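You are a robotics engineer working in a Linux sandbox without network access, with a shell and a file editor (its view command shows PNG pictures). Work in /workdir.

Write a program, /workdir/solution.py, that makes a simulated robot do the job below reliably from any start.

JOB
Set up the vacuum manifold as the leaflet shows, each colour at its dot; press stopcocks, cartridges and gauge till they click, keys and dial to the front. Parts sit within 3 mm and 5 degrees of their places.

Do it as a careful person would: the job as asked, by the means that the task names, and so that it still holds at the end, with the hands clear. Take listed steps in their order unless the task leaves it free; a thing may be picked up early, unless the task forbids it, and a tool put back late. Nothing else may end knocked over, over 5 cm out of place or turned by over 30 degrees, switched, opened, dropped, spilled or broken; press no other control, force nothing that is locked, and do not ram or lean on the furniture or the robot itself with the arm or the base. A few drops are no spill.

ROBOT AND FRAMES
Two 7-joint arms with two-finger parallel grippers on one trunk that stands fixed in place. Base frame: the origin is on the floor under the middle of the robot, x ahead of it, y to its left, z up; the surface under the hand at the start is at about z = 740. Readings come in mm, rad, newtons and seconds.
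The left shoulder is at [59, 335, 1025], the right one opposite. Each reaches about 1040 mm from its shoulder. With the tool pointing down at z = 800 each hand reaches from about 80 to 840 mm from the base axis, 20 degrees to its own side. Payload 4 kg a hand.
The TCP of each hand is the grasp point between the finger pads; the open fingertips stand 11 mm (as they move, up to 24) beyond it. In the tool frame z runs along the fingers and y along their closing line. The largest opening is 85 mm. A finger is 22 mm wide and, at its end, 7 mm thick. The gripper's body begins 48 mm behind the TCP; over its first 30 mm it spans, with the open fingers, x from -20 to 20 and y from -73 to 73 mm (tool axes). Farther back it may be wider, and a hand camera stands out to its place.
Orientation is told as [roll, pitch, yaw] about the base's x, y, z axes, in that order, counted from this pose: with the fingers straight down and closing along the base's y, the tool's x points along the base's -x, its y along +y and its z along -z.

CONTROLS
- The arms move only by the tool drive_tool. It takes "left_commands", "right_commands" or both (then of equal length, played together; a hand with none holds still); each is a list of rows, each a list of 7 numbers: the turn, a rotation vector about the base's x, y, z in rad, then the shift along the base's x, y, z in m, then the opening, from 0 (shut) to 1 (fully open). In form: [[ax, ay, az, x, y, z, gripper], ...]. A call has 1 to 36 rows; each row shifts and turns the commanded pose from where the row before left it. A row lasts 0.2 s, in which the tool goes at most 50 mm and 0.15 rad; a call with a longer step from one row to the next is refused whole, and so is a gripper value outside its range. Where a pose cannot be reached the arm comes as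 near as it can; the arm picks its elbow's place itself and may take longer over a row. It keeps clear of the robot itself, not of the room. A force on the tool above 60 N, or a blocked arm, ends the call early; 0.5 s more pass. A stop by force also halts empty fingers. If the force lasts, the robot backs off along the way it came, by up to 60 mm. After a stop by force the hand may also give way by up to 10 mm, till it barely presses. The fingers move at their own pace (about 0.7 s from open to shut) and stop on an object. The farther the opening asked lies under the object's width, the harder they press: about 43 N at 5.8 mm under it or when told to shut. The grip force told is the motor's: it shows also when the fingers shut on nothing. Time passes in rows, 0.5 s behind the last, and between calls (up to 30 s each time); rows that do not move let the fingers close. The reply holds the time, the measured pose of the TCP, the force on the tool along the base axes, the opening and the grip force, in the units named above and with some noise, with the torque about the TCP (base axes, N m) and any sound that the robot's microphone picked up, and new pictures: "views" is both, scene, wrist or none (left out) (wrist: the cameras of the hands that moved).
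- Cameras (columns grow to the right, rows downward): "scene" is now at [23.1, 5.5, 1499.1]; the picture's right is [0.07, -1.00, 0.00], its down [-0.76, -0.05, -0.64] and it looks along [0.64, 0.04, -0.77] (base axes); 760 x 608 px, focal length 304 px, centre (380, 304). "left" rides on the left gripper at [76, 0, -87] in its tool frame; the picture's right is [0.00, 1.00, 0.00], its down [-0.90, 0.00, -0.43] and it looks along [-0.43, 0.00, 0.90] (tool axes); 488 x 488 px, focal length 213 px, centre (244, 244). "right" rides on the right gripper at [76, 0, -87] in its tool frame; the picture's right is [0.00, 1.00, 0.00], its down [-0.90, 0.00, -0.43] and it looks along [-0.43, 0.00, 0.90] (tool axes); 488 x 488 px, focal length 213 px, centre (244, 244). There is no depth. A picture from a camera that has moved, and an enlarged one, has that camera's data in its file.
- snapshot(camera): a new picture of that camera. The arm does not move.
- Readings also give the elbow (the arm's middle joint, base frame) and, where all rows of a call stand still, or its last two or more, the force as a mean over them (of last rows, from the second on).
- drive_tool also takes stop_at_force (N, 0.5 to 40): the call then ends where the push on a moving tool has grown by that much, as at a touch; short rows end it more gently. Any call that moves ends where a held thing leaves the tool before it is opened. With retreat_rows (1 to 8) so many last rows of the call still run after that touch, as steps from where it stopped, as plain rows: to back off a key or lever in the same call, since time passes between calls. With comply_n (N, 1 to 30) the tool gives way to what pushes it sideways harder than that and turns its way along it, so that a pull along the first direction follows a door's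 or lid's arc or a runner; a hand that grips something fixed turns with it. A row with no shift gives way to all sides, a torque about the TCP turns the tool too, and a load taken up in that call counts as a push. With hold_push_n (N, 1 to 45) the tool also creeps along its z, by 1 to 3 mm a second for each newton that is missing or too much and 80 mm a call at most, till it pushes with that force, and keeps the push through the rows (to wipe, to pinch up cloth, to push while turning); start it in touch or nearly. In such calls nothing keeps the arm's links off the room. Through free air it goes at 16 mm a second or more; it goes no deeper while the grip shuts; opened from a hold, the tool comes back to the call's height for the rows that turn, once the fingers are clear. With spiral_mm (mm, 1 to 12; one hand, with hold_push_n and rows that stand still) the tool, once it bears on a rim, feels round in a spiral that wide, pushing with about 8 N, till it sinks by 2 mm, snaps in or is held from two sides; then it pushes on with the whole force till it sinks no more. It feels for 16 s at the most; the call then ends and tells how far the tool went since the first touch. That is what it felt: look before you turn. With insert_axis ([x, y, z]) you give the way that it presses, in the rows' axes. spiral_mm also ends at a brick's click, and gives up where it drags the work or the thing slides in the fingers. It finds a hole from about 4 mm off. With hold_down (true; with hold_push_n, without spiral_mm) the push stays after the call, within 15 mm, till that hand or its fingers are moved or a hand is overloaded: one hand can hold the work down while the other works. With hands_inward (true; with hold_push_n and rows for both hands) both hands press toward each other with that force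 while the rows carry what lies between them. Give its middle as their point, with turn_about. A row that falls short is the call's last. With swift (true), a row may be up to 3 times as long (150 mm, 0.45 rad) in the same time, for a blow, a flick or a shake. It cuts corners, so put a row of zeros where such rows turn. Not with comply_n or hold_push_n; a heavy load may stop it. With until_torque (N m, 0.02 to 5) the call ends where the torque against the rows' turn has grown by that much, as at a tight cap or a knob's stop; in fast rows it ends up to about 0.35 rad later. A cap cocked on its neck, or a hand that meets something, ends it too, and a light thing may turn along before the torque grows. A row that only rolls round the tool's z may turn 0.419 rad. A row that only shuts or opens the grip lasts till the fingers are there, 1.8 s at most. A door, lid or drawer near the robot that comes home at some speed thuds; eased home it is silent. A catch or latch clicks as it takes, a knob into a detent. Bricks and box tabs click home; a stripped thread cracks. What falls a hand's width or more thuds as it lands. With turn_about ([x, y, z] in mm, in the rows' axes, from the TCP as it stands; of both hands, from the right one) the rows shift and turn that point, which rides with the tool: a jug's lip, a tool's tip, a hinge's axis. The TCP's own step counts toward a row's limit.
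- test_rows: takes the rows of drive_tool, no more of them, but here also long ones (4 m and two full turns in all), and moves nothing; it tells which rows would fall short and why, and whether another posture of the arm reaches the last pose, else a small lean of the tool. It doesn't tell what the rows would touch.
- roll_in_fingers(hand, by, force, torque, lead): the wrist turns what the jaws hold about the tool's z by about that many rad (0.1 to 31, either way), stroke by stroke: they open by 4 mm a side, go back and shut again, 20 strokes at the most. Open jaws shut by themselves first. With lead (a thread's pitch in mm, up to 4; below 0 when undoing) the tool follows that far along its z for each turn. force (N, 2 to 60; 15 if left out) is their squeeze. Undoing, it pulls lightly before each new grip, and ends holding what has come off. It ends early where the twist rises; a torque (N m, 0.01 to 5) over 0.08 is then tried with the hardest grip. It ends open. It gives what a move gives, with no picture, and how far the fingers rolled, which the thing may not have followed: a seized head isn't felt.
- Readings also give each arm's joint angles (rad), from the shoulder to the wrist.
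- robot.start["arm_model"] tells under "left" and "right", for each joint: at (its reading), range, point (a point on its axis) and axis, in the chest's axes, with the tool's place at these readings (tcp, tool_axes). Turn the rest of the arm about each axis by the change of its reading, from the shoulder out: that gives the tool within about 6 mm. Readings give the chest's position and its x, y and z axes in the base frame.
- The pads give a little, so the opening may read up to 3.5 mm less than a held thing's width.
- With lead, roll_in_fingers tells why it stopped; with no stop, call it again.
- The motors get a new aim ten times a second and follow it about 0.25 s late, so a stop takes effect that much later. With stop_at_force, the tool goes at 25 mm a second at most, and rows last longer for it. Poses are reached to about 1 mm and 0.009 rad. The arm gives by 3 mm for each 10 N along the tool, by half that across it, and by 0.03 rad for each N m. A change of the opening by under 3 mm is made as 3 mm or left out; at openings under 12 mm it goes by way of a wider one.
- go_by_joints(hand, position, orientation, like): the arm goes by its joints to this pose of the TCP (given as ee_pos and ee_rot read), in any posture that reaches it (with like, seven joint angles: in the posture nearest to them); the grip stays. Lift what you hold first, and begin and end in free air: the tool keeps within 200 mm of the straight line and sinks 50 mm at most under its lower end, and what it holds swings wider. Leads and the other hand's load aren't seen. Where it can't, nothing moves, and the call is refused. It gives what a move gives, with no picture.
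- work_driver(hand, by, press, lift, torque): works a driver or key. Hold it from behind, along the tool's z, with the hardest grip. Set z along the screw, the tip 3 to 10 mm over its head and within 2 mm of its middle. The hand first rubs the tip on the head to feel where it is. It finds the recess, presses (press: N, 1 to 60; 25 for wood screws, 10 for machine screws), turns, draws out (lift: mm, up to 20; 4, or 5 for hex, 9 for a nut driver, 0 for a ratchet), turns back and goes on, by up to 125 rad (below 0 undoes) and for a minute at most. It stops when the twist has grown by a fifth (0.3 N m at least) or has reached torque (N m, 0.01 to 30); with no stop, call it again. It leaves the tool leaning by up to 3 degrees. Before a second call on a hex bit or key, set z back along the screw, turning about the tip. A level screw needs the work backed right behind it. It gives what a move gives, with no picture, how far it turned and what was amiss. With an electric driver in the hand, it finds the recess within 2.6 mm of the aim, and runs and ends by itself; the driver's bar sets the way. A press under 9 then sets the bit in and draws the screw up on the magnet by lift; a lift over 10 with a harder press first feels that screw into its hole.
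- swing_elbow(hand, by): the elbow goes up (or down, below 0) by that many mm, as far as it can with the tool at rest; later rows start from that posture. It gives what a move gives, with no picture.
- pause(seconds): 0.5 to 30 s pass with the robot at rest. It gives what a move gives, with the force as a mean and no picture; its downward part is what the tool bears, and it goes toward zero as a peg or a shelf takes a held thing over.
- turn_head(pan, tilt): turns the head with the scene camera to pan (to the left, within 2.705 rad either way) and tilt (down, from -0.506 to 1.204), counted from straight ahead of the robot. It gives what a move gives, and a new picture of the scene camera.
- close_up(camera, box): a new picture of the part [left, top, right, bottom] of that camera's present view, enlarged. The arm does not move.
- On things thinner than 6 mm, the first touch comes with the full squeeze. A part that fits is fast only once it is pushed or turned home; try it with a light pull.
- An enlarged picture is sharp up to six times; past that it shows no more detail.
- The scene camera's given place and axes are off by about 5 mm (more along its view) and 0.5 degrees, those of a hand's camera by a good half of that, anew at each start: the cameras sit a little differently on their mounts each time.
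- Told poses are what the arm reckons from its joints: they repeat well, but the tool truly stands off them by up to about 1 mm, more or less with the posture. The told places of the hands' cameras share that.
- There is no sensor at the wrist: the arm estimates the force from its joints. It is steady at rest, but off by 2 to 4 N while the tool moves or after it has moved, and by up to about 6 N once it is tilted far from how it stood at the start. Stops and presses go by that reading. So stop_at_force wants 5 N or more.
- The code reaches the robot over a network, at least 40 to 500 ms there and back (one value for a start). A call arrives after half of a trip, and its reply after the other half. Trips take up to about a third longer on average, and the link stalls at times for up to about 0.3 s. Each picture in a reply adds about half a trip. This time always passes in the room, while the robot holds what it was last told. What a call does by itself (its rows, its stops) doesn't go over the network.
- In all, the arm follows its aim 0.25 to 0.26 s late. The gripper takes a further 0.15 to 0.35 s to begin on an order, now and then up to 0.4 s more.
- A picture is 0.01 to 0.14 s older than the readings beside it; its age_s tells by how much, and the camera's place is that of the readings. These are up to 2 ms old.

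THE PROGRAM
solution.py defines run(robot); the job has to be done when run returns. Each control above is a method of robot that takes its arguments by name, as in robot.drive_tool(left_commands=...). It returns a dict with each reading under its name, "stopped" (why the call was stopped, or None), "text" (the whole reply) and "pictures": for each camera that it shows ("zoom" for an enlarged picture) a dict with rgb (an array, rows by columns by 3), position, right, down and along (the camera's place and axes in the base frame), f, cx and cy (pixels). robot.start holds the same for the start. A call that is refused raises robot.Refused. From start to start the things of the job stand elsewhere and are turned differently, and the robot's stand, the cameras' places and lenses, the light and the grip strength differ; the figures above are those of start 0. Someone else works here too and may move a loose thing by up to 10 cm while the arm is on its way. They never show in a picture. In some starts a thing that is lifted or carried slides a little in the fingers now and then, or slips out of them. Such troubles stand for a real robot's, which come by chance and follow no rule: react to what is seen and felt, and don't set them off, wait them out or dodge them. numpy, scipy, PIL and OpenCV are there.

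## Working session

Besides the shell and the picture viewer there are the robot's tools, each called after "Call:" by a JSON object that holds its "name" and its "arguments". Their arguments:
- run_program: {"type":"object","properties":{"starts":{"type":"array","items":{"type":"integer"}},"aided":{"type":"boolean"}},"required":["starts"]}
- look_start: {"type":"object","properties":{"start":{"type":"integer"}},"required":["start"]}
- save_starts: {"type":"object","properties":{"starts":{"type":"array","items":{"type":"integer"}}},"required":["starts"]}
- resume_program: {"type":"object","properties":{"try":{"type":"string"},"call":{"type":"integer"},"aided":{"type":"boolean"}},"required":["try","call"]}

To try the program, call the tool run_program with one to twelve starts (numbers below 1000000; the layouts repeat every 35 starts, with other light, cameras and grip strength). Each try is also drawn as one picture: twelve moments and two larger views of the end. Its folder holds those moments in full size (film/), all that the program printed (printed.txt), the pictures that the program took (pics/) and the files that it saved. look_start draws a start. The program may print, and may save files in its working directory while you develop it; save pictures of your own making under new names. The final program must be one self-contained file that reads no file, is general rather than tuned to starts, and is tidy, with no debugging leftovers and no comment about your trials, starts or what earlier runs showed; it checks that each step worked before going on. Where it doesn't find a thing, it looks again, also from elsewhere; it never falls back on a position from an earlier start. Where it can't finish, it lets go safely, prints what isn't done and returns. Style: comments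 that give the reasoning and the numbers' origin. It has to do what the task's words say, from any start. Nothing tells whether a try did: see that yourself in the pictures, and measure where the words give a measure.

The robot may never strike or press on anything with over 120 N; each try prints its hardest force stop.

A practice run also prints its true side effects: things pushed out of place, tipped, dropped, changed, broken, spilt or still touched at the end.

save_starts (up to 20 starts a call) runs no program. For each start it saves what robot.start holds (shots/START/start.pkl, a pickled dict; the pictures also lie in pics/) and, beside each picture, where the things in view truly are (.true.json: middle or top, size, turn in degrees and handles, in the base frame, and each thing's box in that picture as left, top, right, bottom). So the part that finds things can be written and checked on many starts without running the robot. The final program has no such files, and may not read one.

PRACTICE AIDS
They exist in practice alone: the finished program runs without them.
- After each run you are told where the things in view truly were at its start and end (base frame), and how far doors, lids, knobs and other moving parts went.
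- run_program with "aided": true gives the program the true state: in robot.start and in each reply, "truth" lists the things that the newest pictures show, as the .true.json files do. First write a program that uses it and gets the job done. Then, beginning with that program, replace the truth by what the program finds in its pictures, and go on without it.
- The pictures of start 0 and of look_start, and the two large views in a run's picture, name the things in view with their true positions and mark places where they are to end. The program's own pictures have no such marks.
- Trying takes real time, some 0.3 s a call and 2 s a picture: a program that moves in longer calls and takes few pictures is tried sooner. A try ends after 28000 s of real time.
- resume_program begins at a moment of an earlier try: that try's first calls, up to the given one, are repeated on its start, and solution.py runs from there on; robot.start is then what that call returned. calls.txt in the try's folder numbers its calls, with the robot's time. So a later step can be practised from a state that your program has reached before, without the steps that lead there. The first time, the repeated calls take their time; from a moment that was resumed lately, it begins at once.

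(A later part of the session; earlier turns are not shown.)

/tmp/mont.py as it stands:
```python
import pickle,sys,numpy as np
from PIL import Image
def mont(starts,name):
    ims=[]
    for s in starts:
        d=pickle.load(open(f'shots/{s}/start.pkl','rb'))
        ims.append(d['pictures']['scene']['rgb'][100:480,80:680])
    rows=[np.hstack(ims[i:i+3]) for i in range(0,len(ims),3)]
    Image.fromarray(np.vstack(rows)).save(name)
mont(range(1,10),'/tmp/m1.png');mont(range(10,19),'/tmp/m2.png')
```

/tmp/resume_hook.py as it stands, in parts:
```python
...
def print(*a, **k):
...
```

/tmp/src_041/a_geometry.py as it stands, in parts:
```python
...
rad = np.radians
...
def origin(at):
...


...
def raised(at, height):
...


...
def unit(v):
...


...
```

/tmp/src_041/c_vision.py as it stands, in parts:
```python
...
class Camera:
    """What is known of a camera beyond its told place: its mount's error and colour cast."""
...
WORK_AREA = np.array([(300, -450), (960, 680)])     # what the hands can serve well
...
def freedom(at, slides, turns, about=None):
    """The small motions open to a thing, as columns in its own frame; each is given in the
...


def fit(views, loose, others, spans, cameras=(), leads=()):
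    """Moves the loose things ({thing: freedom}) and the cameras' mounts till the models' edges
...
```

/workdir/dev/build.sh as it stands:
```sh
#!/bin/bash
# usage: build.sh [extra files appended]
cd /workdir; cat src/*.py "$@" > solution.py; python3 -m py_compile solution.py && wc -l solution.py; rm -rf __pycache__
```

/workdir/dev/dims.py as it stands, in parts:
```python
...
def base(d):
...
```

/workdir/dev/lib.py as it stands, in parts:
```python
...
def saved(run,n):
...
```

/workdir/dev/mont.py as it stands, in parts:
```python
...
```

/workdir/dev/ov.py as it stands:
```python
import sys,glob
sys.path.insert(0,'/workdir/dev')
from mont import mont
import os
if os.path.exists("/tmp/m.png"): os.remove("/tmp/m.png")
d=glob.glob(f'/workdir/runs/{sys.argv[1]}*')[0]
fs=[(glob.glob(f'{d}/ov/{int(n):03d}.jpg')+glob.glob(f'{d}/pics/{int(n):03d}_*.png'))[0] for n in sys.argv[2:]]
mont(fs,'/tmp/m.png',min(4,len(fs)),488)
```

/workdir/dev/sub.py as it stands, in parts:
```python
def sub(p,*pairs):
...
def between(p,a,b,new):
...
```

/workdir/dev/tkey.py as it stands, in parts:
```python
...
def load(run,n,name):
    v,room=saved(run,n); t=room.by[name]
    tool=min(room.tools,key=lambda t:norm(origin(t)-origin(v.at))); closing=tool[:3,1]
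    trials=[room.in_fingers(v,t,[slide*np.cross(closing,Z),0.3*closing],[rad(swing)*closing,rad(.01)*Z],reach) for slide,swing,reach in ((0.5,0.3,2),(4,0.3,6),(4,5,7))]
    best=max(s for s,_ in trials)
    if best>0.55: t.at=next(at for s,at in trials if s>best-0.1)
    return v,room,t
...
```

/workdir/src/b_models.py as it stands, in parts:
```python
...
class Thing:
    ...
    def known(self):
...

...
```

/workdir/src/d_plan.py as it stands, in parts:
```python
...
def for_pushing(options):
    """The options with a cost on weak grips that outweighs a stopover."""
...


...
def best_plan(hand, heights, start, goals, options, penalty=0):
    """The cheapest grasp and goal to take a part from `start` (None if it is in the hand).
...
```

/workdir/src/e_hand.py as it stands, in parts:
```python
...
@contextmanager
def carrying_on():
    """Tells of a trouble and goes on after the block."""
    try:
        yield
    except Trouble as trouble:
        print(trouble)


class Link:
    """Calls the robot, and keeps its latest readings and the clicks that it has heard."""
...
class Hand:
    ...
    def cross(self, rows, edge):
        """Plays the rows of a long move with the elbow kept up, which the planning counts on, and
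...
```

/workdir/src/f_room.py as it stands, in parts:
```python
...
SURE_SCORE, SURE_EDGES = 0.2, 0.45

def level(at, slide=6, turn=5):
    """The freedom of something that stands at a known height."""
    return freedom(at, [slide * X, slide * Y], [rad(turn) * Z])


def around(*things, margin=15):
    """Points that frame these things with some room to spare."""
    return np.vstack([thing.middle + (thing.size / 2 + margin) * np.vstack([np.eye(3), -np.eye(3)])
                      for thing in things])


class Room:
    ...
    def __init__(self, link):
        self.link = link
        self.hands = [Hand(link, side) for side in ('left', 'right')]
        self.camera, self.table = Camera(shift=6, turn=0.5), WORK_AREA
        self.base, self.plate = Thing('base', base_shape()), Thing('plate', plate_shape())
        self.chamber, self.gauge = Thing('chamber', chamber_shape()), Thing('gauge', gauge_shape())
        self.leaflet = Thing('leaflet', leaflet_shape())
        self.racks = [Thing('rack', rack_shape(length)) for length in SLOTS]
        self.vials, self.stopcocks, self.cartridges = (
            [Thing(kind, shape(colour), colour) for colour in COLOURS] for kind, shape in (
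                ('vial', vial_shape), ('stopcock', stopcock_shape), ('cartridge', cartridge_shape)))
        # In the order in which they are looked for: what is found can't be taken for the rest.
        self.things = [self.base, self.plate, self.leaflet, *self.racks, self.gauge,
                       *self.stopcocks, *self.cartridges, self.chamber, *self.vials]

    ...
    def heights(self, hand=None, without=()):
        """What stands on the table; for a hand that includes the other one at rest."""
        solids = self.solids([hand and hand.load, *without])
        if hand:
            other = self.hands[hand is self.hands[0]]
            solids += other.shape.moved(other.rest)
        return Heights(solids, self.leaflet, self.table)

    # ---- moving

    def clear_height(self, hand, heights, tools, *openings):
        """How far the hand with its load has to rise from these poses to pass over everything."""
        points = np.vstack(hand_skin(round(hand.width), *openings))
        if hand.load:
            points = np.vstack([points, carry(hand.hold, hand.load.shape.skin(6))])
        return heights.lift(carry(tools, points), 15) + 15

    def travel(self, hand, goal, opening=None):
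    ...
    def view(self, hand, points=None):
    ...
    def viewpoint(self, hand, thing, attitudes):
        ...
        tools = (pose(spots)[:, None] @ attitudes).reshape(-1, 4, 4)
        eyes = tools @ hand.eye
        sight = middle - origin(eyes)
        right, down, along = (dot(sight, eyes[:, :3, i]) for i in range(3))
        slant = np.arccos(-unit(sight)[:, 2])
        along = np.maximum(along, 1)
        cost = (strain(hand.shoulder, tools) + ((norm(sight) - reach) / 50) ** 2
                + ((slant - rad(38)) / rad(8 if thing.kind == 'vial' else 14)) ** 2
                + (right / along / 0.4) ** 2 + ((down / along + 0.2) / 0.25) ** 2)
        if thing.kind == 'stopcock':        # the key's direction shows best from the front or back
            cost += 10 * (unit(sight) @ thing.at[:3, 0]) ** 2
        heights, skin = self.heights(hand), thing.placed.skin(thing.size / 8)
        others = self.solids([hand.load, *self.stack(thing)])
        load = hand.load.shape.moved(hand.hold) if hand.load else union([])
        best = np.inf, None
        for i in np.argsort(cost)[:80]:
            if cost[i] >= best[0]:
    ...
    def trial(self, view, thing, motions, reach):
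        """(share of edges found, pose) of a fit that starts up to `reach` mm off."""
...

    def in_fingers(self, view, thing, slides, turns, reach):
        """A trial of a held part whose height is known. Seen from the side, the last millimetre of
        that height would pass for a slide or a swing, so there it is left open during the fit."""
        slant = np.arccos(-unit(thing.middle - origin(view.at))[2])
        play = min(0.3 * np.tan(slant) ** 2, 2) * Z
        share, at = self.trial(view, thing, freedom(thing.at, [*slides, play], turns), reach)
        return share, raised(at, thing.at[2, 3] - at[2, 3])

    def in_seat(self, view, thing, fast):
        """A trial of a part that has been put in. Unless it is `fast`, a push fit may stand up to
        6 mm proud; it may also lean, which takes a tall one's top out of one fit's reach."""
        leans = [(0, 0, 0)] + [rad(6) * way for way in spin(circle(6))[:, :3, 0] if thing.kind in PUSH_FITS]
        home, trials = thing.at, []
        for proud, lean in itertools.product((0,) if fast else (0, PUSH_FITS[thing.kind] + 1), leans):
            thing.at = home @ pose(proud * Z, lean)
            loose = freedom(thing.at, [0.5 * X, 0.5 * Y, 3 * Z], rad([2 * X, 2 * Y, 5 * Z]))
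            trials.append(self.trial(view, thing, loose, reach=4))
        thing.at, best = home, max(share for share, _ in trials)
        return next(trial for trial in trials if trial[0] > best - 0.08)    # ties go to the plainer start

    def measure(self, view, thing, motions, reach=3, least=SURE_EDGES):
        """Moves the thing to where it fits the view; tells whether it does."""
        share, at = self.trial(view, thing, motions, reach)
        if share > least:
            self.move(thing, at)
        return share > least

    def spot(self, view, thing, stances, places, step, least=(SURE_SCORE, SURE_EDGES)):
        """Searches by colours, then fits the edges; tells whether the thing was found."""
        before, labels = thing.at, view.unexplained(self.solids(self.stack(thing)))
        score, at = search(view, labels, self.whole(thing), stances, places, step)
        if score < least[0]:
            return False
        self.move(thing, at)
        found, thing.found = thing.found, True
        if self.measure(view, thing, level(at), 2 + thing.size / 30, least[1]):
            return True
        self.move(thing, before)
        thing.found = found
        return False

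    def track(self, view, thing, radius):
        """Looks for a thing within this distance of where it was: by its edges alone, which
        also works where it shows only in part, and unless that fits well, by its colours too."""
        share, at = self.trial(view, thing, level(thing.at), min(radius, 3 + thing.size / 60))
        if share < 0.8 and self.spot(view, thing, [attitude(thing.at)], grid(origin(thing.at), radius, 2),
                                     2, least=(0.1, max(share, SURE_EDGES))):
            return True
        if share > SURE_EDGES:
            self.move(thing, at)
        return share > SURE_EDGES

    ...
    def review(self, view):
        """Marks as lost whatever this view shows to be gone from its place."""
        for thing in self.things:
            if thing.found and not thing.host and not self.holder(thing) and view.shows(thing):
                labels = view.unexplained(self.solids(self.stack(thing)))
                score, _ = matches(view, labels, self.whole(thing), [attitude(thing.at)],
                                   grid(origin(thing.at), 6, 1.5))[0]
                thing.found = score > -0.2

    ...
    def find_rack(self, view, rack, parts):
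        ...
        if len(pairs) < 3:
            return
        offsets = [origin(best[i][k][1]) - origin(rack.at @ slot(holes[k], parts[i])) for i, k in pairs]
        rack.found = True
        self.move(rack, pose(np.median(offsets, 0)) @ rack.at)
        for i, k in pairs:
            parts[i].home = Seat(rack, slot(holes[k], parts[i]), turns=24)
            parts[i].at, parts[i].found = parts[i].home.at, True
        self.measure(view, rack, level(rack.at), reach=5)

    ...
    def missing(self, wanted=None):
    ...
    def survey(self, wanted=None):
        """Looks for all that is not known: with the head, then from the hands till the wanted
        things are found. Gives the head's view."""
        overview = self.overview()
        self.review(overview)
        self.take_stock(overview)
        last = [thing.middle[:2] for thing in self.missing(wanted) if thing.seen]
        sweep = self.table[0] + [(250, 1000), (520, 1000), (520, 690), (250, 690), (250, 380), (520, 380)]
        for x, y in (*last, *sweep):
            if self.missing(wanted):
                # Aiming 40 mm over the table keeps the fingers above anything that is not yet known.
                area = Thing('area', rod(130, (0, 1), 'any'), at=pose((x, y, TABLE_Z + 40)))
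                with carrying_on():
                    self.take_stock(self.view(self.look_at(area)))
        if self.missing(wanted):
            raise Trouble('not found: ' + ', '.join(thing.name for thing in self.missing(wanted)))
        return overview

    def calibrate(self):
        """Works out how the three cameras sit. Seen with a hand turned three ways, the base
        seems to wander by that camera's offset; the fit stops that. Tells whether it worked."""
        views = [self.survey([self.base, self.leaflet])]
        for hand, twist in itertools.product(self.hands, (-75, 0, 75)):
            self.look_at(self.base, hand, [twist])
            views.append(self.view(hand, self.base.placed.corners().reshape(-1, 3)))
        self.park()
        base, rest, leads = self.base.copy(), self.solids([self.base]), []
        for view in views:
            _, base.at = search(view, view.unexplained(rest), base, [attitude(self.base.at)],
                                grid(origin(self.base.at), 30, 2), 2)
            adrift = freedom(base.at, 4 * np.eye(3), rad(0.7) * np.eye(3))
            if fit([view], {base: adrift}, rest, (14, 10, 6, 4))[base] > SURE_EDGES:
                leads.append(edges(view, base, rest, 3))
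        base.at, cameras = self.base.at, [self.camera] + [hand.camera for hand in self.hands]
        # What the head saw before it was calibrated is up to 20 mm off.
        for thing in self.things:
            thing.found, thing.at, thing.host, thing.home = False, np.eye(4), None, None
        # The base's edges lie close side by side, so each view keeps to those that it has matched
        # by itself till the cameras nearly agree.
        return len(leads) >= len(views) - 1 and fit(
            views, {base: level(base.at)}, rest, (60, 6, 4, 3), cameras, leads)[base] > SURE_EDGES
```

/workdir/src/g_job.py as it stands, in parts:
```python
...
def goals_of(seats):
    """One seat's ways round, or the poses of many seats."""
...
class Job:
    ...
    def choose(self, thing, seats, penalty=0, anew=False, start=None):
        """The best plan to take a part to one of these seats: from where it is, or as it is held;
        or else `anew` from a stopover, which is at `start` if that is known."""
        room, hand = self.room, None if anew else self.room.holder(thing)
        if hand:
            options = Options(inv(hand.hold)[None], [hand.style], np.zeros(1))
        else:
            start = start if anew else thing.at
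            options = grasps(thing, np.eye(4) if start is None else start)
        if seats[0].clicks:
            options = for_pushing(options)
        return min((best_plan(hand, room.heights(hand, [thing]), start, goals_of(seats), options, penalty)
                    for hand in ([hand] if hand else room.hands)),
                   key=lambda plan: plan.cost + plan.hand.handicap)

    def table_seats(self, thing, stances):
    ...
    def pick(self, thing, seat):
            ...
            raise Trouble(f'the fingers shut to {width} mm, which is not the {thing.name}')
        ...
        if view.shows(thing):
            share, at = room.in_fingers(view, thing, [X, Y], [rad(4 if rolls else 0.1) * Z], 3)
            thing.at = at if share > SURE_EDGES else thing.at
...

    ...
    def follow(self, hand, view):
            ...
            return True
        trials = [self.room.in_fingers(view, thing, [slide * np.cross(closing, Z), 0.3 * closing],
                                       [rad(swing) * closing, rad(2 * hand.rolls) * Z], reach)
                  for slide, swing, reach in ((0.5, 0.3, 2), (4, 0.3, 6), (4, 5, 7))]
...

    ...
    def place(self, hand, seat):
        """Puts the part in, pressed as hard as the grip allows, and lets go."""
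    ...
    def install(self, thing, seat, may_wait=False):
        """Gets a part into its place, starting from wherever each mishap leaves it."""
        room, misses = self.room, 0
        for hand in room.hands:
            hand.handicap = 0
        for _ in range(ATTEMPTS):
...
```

View /tmp/m.png

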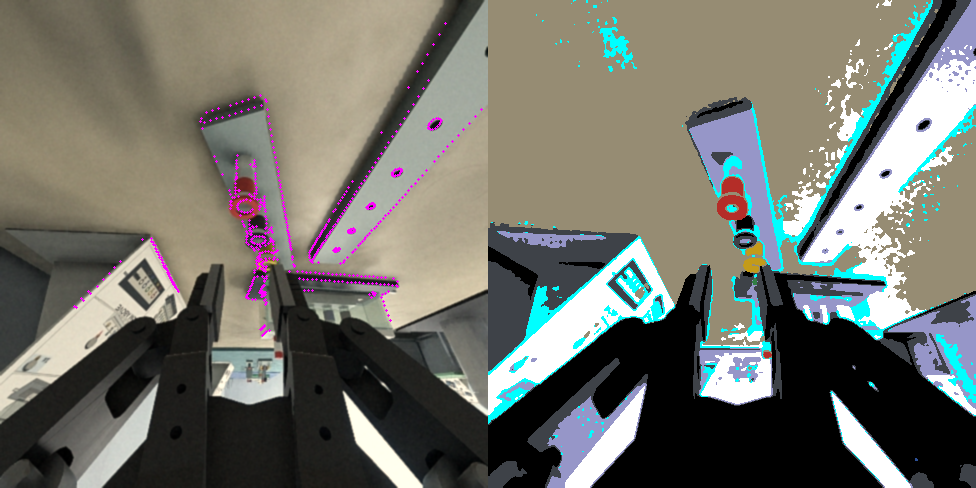

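```bash
cd /workdir; python3 dev/ov.py 042_start6 636 638 642; grep -n -B22 -A12 "check 1.13" runs/042_start5*/log.txt | cut -c1-170 | grep -v "fit black"; n=$(grep -n "push_home yellow cart" runs/042_start0*/log.txt | head -1 | cut -d: -f1); sed -n "1077,$((n))p" runs/042_start0*/log.txt | grep -v "fit \|search" | cut -c1-150 | head -90
```

```text
1123-486 t925 r drive 12 [-0.2 16.8 13.8] at [456.4, 22.1, 967.6] F [0.7, -0.8, 1.3] w 28.7 0.1
1124-487 t928 r drive 11 [-0.9 18.7 15.1] at [455.2, 41.0, 983.3] F [1.5, 1.2, -0.3] w 28.7 0.0
1125-488 t930 r drive 10 [-1.2 13.8 11. ] at [454.0, 54.5, 994.9] F [-0.2, -0.3, 0.4] w 28.7 0.2
1126-489 close_up {'camera': 'right', 'box': [144, 105, 306, 267]}
1127-   fit plate q0.66 d [ 0.4 -0.2  0. ] [ 0.   0.  -0.1] at [516.7 100.1 819. ] -104.7 | err [ 0.7 -0.9  0. ] yaw 0 tilt 0/0
1128-   search plate 21 0.23 [518.3 101.3 819. ]
1129-   fit plate q0.63 d [-1.6 -1.3  0. ] [ 0.   0.  -1.6] at [516.7 100.  819. ] -104.7 | err [ 0.7 -1.   0. ] yaw 0 tilt 0/0
1144:   check 1.13
1145-== push_home black cartridge cpu110
1146-490 t936 r drive 15 [ 26.3   0.6 -13.3] at [480.1, 55.2, 981.6] F [-0.1, 1.0, 2.9] w 0.0 30.9 q [0.885, 0.583, 0.246, 1.279, -0.147, 1.175, -0.447]
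1147-491 t939 r drive 14 [ 24.3  -1.2 -12.3] at [503.9, 53.3, 969.7] F [-0.9, 3.0, 2.3] w 0.0 31.6 q [0.696, 0.724, -0.031, 1.04, 0.017, 1.379, 0.59]
1148-492 close_up {'camera': 'right', 'box': [163, 138, 335, 310]}
1149-   fit plate q0.82 d [-0.2 -0.4  0. ] [ 0.  0. -0.] at [516.4  99.7 819. ] -104.7 | err [ 0.4 -1.3  0. ] yaw 0 tilt 0/0
1150-493 t941 r drive 1 [ 4.1  3.9 -7.8] at [508.1, 57.9, 961.7] F [-1.0, 0.3, 1.9] w 0.0 31.6
1151-494 t942 r drive 1 [-0.1 -0.6  0.2] at [508.0, 56.9, 962.4] F [-1.0, 0.8, 1.6] w 0.0 31.5
1152-495 t944 r drive 12 [  0.    0.  -20.5] at [508.4, 57.6, 954.9] F [-0.2, -0.3, 3.7] w 0.0 31.3 stopped in row 9 (right hand): the force on the tool changed by as muc
1153-== press cpu110
1154-496 t945 r drive 2 [ 0.1 -0.2 -3. ] at [508.6, 57.7, 954.8] F [-0.1, -0.4, 7.0] w 0.0 28.9
1155-497 t946 r drive 2 [-2.4 -2.7  0. ] at [506.0, 54.2, 954.4] F [0.7, -0.5, 6.4] w 0.0 28.8
1156-498 t948 r drive 2 [-0.8 -0.6 -3. ] at [505.5, 54.0, 954.3] F [1.1, -0.7, 10.3] w 0.0 29.2
== install yellow cartridge cpu103
== pick yellow cartridge cpu103
== plan yellow cartridge cpu103
   plan right cost 4.5 width (20.8, 28) spot (0, 0, 45) lean 0 relay [ 695. -348.  748.] tilt 0
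498 t919 l drive 25 [-215.9  459.    46. ] at [380.1, 559.6, 1000.5] F [1.8, 0.5, 0.0] w 0.0 31.4 q [-0.431, 0.248, 0.248, 1.728, -0.065, 1.171, 0.087
499 t922 r drive 10 [124.7  28.9 -64.6] at [544.3, -300.8, 935.5] F [-0.7, -1.8, -0.3] w 26.9 0.1
500 t924 r drive 9 [107.1  37.  -56.6] at [651.1, -264.0, 879.0] F [-0.8, 0.4, 1.7] w 26.9 0.1
501 t925 r swing 1 [0 0 0] at [651.2, -263.9, 879.2] F [-2.0, 0.3, 0.9] w 26.9 0.1
502 snapshot {'camera': 'right'}
== plan yellow cartridge cpu103
   plan right cost 4.6 width (20.8, 28) spot (0, 0, 45) lean 0 relay [ 695. -348.  748.] tilt 0
503 t927 r drive 6 [ 53.    2.1 -32.4] at [703.8, -262.3, 846.6] F [-1.1, -0.1, 2.0] w 26.9 0.0
504 close_up {'camera': 'right', 'box': [159, 159, 321, 321]}
505 t928 r drive 1 [-0.1  1.2  0.2] at [703.5, -261.0, 846.6] F [-1.0, 0.2, 2.2] w 26.9 0.0
506 t930 r drive 6 [  0.    0.  -28.8] at [703.8, -260.3, 818.4] F [-2.0, -0.4, 0.3] w 26.9 0.0
507 t931 r drive 1 [-0.1 -0.8 -0.6] at [703.8, -261.6, 817.1] F [-2.2, 0.1, 0.3] w 26.9 0.0
508 t932 r drive 1 [0. 0. 0.] at [703.9, -261.4, 818.2] F [-1.8, 0.0, 1.9] w 20.8 42.0
509 close_up {'camera': 'right', 'box': [160, 175, 322, 337]}
510 t933 r drive 3 [ 0.  0. 12.] at [704.2, -261.3, 829.6] F [-1.4, 0.0, -0.6] w 20.8 43.6
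== plan yellow cartridge cpu104
   plan right cost 4.4 width (20.8, 28) spot (0, 0, 45) lean 0 relay [ 695. -348.  748.] tilt 0
== approach right cpu104
511 t937 r drive 13 [ -0.2 -32.1  65.7] at [704.0, -293.7, 895.4] F [0.0, 0.5, 0.9] w 20.8 42.9 q [0.126, 0.934, 0.192, 0.867, -0.157, 1.356, -0.419]
512 t939 r drive 8 [ -1.3 -25.6   0. ] at [702.3, -320.1, 895.7] F [-1.5, 0.8, 2.0] w 20.8 43.0
513 t941 r drive 7 [ -2.  -22.2  -7.1] at [699.8, -341.8, 888.4] F [-1.1, 0.6, 1.6] w 20.8 42.9
514 t943 r drive 6 [ -1.1  -9.5 -47.9] at [699.1, -351.5, 840.4] F [-1.6, 0.9, 1.0] w 20.8 43.1
515 close_up {'camera': 'right', 'box': [151, 131, 334, 314]}
== feel right cpu104
   rim [ 703.1 -347.7  825.2]
516 t944 r drive 1 [4.  3.8 0. ] at [703.8, -347.0, 840.9] F [-1.1, 0.2, 1.5] w 20.8 43.1
517 t945 r drive 1 [-0.7 -0.7 -0.5] at [703.0, -348.3, 840.6] F [-1.0, -0.7, 0.7] w 20.8 42.9
518 t947 r drive 14 [  0.    0.  -27.4] at [703.0, -348.4, 825.5] F [-0.5, -0.4, 2.7] w 20.8 43.4 q [-0.098, 0.998, -0.166, 0.97, 0.148, 1.183, 1.192]
   rim [ 698.5 -344.6  825.5]
519 t948 r drive 2 [0. 0. 4.] at [702.9, -348.2, 830.0] F [-0.9, 0.3, 1.5] w 20.8 42.9
520 close_up {'camera': 'right', 'box': [147, 127, 339, 319]}
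== enter right cpu105
   rim [ 698.4 -344.2  825.5]
521 t950 r drive 1 [-4.5  4.  -1.5] at [698.3, -343.9, 828.2] F [-0.2, 0.7, 0.7] w 20.8 42.8
522 t952 r drive 12 [  0.    0.  -21.7] at [698.5, -344.0, 818.1] F [-0.2, 0.7, 1.8] w 20.8 42.8 stopped in row 10 (right hand): the force on the tool
523 t953 r drive 1 [0. 0. 0.] at [698.6, -344.0, 818.1] F [0.0, 0.8, 1.5] w 28.5 0.0
524 t954 r drive 3 [ 0.   0.  31.3] at [697.7, -344.2, 849.4] F [0.6, -0.9, 1.2] w 28.5 0.0
== pick yellow cartridge cpu105
== plan yellow cartridge cpu105
   plan right cost 1.4 width (15, 27) spot (0, 0, 15) lean 30 direct
525 t957 r drive 7 [-2.2  1.   4.7] at [695.7, -343.3, 854.4] F [-0.4, -0.2, 1.9] w 28.5 0.1
526 t958 r drive 5 [-1.3  0.9  4.7] at [694.3, -342.6, 858.0] F [-1.6, -1.5, 0.9] w 28.5 0.0
527 t960 r drive 5 [-0.3  0.6  4.7] at [694.5, -342.0, 863.6] F [-0.7, -0.3, 1.6] w 28.5 0.1
528 t961 r drive 5 [0.5 0.1 4.7] at [695.0, -341.9, 867.9] F [-0.7, -1.2, 0.9] w 28.5 0.1 ELBOW -382.9
529 t963 r drive 5 [ 1.3 -0.6  4.7] at [695.9, -341.7, 872.5] F [-0.7, -1.6, 1.5] w 28.5 0.2 ELBOW -383.9
530 t964 r drive 5 [ 1.9 -1.5  4.7] at [698.2, -344.0, 875.3] F [-0.8, -1.2, 1.8] w 28.5 0.0 ELBOW -389.1
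531 t966 r drive 4 [ 0.9 -0.9  1.9] at [698.3, -344.3, 877.8] F [0.1, -1.2, 4.1] w 28.5 0.0 ELBOW -389.9
532 snapshot {'camera': 'right'}
== plan yellow cartridge cpu105
   plan right cost 1.4 width (15, 27) spot (0, 0, 15) lean 30 direct
533 t968 r drive 5 [ -3.9 -12.1 -28.6] at [694.5, -356.9, 849.3] F [0.6, -0.9, 1.7] w 28.5 0.1 ELBOW -401.1
534 close_up {'camera': 'right', 'box': [167, 138, 329, 300]}
535 t969 r drive 1 [ 0.3  1.3 -0.1] at [695.4, -355.7, 849.0] F [0.3, 0.4, 1.6] w 28.5 0.0 ELBOW -401.2
536 t970 r drive 1 [-0.6  0.1  0.2] at [694.7, -354.9, 849.9] F [-0.3, 0.6, 1.7] w 28.5 0.2 ELBOW -399.1
537 t970 r drive 1 [ 0.1 -0.7 -0.7] at [694.5, -356.6, 848.4] F [0.3, 0.8, 2.7] w 28.5 0.0 ELBOW -402.1
538 t973 r drive 12 [  0.    0.  -58.2] at [694.6, -355.8, 789.7] F [-0.1, -0.1, 2.0] w 28.5 0.0 ELBOW -409.0
539 t975 r drive 1 [0. 0. 0.] at [694.5, -355.8, 789.8] F [-0.1, -0.2, 2.3] w 16.0 42.9 ELBOW -409.0
540 close_up {'camera': 'right', 'box': [169, 228, 331, 390]}
541 t976 r drive 3 [ 0.  0. 12.] at [694.7, -356.0, 801.9] F [0.4, -0.7, 2.7] w 16.0 43.1 ELBOW -407.1
== plan yellow cartridge cpu105
   plan right cost 1.0 width (15, 27) spot (0, 0, 15) lean 30 direct
== approach right cpu105
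542 t979 r drive 6 [-0.1 38.7 66.4] at [694.7, -317.3, 868.2] F [-0.7, -1.4, 1.8] w 16.0 42.4
543 t981 r drive 4 [-2.3 50.1  0.2] at [692.4, -267.4, 869.0] F [0.5, -1.2, 2.1] w 16.0 43.1
544 t982 r drive 5 [-5.7 61.3  0.2] at [687.0, -206.2, 869.3] F [0.6, -0.4, 2.7] w 16.0 43.0
545 t984 r drive 6 [-10.7  73.8   0. ] at [676.0, -132.0, 869.3] F [-0.4, -0.6, 1.4] w 16.0 43.1
546 t986 r drive 7 [-20.   89.8   0. ] at [655.6, -42.3, 869.0] F [-0.8, 0.6, 1.6] w 16.0 43.2
547 t989 r drive 12 [-45.8 123.8  93.6] at [610.1, 81.8, 962.1] F [-1.8, 0.0, 0.8] w 15.7 42.7
548 t990 r drive 3 [-7.  14.3 -3.1] at [602.8, 95.7, 958.9] F [-1.4, -0.6, 2.0] w 15.7 43.3
549 close_up {'camera': 'right', 'box': [132, 148, 371, 387]}
== feel right cpu106
   rim [603.2  96.8 911.3]
550 t992 r drive 1 [0.5 1.1 0. ] at [603.9, 96.8, 959.3] F [-1.3, -0.3, 1.2] w 15.7 42.3
551 t992 r drive 1 [-0.6  0.  -0.4] at [602.7, 96.2, 959.3] F [-1.8, -1.8, 1.6] w 15.7 42.3
552 t997 r drive 20 [  0.   0. -60.] at [603.0, 96.6, 909.7] F [-1.6, -0.2, 2.0] w 15.7 42.7 q [0.796, 0.913, -0.209, 1.021, 0.747, 1.162, 1.553] stop
   rim [602.5 102.3 910.3]
553 t998 r drive 2 [0.  0.  4.6] at [602.5, 96.6, 914.4] F [-2.1, 0.5, 1.6] w 15.7 42.8
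554 close_up {'camera': 'right', 'box': [154, 197, 347, 390]}
== enter right cpu106
   rim [602.7 102.  910.3]
555 t999 r drive 1 [ 0.2  5.3 -1.1] at [602.8, 102.4, 913.4] F [-1.4, -0.2, 0.7] w 15.7 43.1
556 t1001 r drive 13 [  0.    0.  -22.1] at [603.7, 102.5, 908.6] F [-1.2, -0.9, 1.1] w 15.7 42.9 q [0.803, 0.935, -0.211, 0.976, 0.742, 1.192, 1.571]
== press cpu106
557 t1002 r drive 2 [ 0.  -0.1 -3. ] at [603.6, 102.5, 908.6] F [-2.0, -1.5, 5.0] w 15.7 43.1
558 t1003 r drive 2 [-0.  -0.2 -3. ] at [603.6, 102.5, 908.5] F [-3.2, -2.4, 8.2] w 15.7 42.7
559 t1004 r drive 2 [-0.2 -0.3 -3. ] at [603.3, 102.3, 908.3] F [-1.9, -0.9, 11.1] w 15.7 43.1
```

View /tmp/m.png

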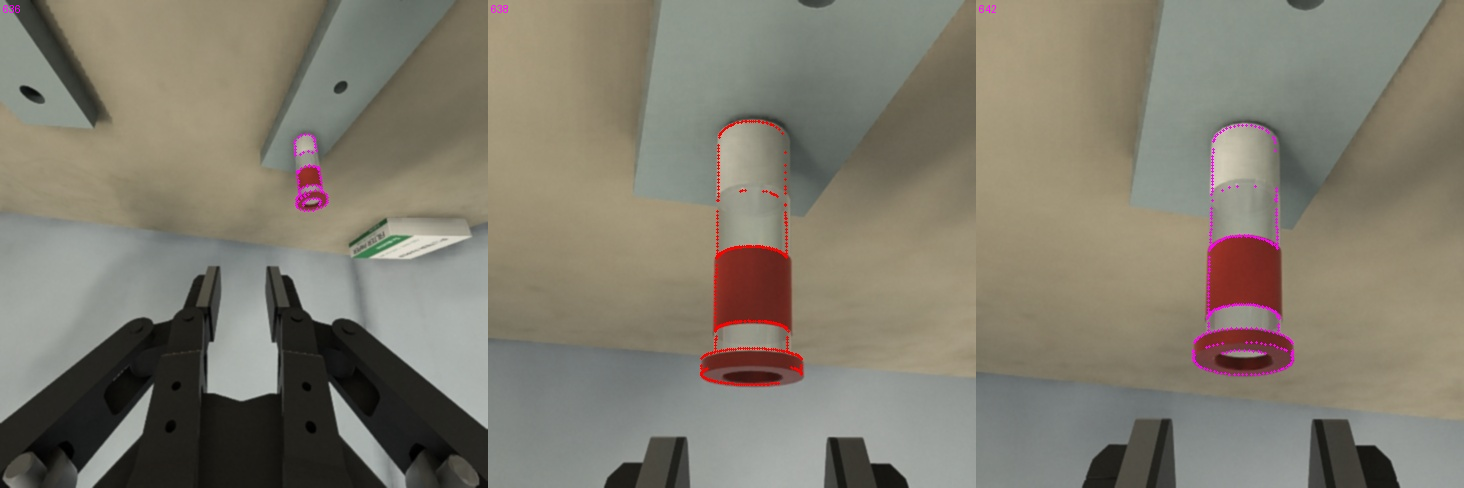

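```bash
cd /workdir; python3 - <<'E'
exec(open('/workdir/dev/sub.py').read())
between('f_room.py','def level(at','def around','')
between('f_room.py','    def in_fingers','    def in_seat','''    def at_height(self, view, thing, reach, slides=(6 * X, 6 * Y), turns=(rad(5) * Z,)):
        """A trial of something whose height is known. Seen from the side, the last millimetre of
        that height would pass for a slide or a swing, so there it is left open during the fit."""
        slant = np.arccos(-unit(thing.middle - origin(view.at))[2])
        play = min(0.3 * np.tan(slant) ** 2, 2) * Z
        share, at = self.trial(view, thing, freedom(thing.at, [*slides, play], turns), reach)
        return share, raised(at, thing.at[2, 3] - at[2, 3])

''')
sub('f_room.py','def measure(self, view, thing, motions, reach=3, least=SURE_EDGES):','def measure(self, view, thing, reach, least=SURE_EDGES):',
'share, at = self.trial(view, thing, motions, reach)\n','share, at = self.at_height(view, thing, reach)\n',
'self.measure(view, thing, level(at), 2 +','self.measure(view, thing, 2 +',
'self.trial(view, thing, level(thing.at), min(radius','self.at_height(view, thing, min(radius',
'self.measure(view, rack, level(rack.at), reach=5)','self.measure(view, rack, reach=5)',
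"""        return len(leads) >= len(views) - 1 and fit(
            views, {base: level(base.at)}, rest, (60, 6, 4, 3), cameras, leads)[base] > SURE_EDGES""",
"""        level = freedom(base.at, [6 * X, 6 * Y], [rad(5) * Z])
        return len(leads) >= len(views) - 1 and fit(
            views, {base: level}, rest, (60, 6, 4, 3), cameras, leads)[base] > SURE_EDGES""",
'''        """Marks as lost whatever this view shows to be gone from its place."""''',
'''        """Marks as lost whatever this view shows to be gone from its place. A sheen can wash
        out a thing's colours, so its edges have to be gone as well."""''',
"thing.found = score > -0.2","thing.found = score > -0.2 or self.at_height(view, thing, reach=4)[0] > 0.6",
"""        self.camera, self.table = Camera(shift=6, turn=0.5), WORK_AREA
""","""        self.camera, self.table = Camera(shift=6, turn=0.5), WORK_AREA
        self.troubles = []      # with the part now being put in
""",
"""    # ---- moving
""",'''    def whim(self, count):
        """Random costs, so that what keeps going wrong is tried in another way each time."""
        repeats = len(self.troubles) - len(set(self.troubles))
        return np.random.default_rng(repeats).random(count) * min(2 * repeats, 8)

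    # ---- moving
''',
"+ (right / along / 0.4) ** 2 + ((down / along + 0.2) / 0.25) ** 2)","+ (right / along / 0.4) ** 2 + ((down / along + 0.2) / 0.25) ** 2 + self.whim(len(tools)))")
sub('e_hand.py','''def carrying_on():
    """Tells of a trouble and goes on after the block."""''','''def carrying_on(record=None):
    """Tells of a trouble, notes it if there is a record, and goes on after the block."""''',
"""        print(trouble)
""","""        print(trouble)
        if record is not None:
            record.append(str(trouble))
""")
sub('g_job.py',"room.in_fingers(view, thing, [X, Y], [rad(4 if rolls else 0.1) * Z], 3)","room.at_height(view, thing, 3, [X, Y], [rad(4 if rolls else 0.1) * Z])",
"""        trials = [self.room.in_fingers(view, thing, [slide * np.cross(closing, Z), 0.3 * closing],
                                       [rad(swing) * closing, rad(2 * hand.rolls) * Z], reach)""",
"""        trials = [self.room.at_height(view, thing, reach, [slide * np.cross(closing, Z), 0.3 * closing],
                                      [rad(swing) * closing, rad(2 * hand.rolls) * Z])""",
"""            options = for_pushing(options)
        return min((best_plan(hand, room.heights(hand, [thing]), start, goals_of(seats), options, penalty)""",
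"""            options = for_pushing(options)
        goals = goals_of(seats)
        options = options._replace(costs=options.costs + room.whim(len(options.costs)) * (not hand))
        penalty = penalty + room.whim(len(goals)) * (len(goals) > 1)
        return min((best_plan(hand, room.heights(hand, [thing]), start, goals, options, penalty)""",
"""        room, misses = self.room, 0
        for hand""","""        room, misses = self.room, 0
        room.troubles.clear()
        for hand""",
"""            with carrying_on():
                if room.missing():""","""            with carrying_on(room.troubles):
                if room.missing():""")
sub('dev/tkey.py',"room.in_fingers(v,t,[slide*np.cross(closing,Z),0.3*closing],[rad(swing)*closing,rad(.01)*Z],reach)","room.at_height(v,t,reach,[slide*np.cross(closing,Z),0.3*closing],[rad(swing)*closing,rad(.01)*Z])")
E
cat > /tmp/k1.py <<'E'
import sys; sys.path.insert(0,'/workdir/dev'); from lib import *
v,room=saved('042_start12',435); room.review(v); print([t.name for t in room.missing()])
for n in (638,642):
    v,room=saved('042_start6',n); t=room.by['red cartridge']; print(room.at_height(v,t,4)[0], room.track(v,t,6), origin(t.at))
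E
python3 /tmp/k1.py; grep -h "fit .* cartridge" runs/042*/log.txt | awk '{print $4}' | cut -c2-4 | sort | uniq -c
```

```text
[]
0.652505028033393 True [ 716.99 -267.64  748.5 ]
0.6230599281966307 True [ 716.61 -267.25  748.5 ]
      1 0.0
     41 0.1
    100 0.2
     65 0.3
     28 0.4
     95 0.5
    135 0.6
     85 0.7
     38 0.8
      2 0.9
      1 1.0
```

```bash
cd /workdir; dev/build.sh dev/debug.py
```

```text
2249 solution.py
```

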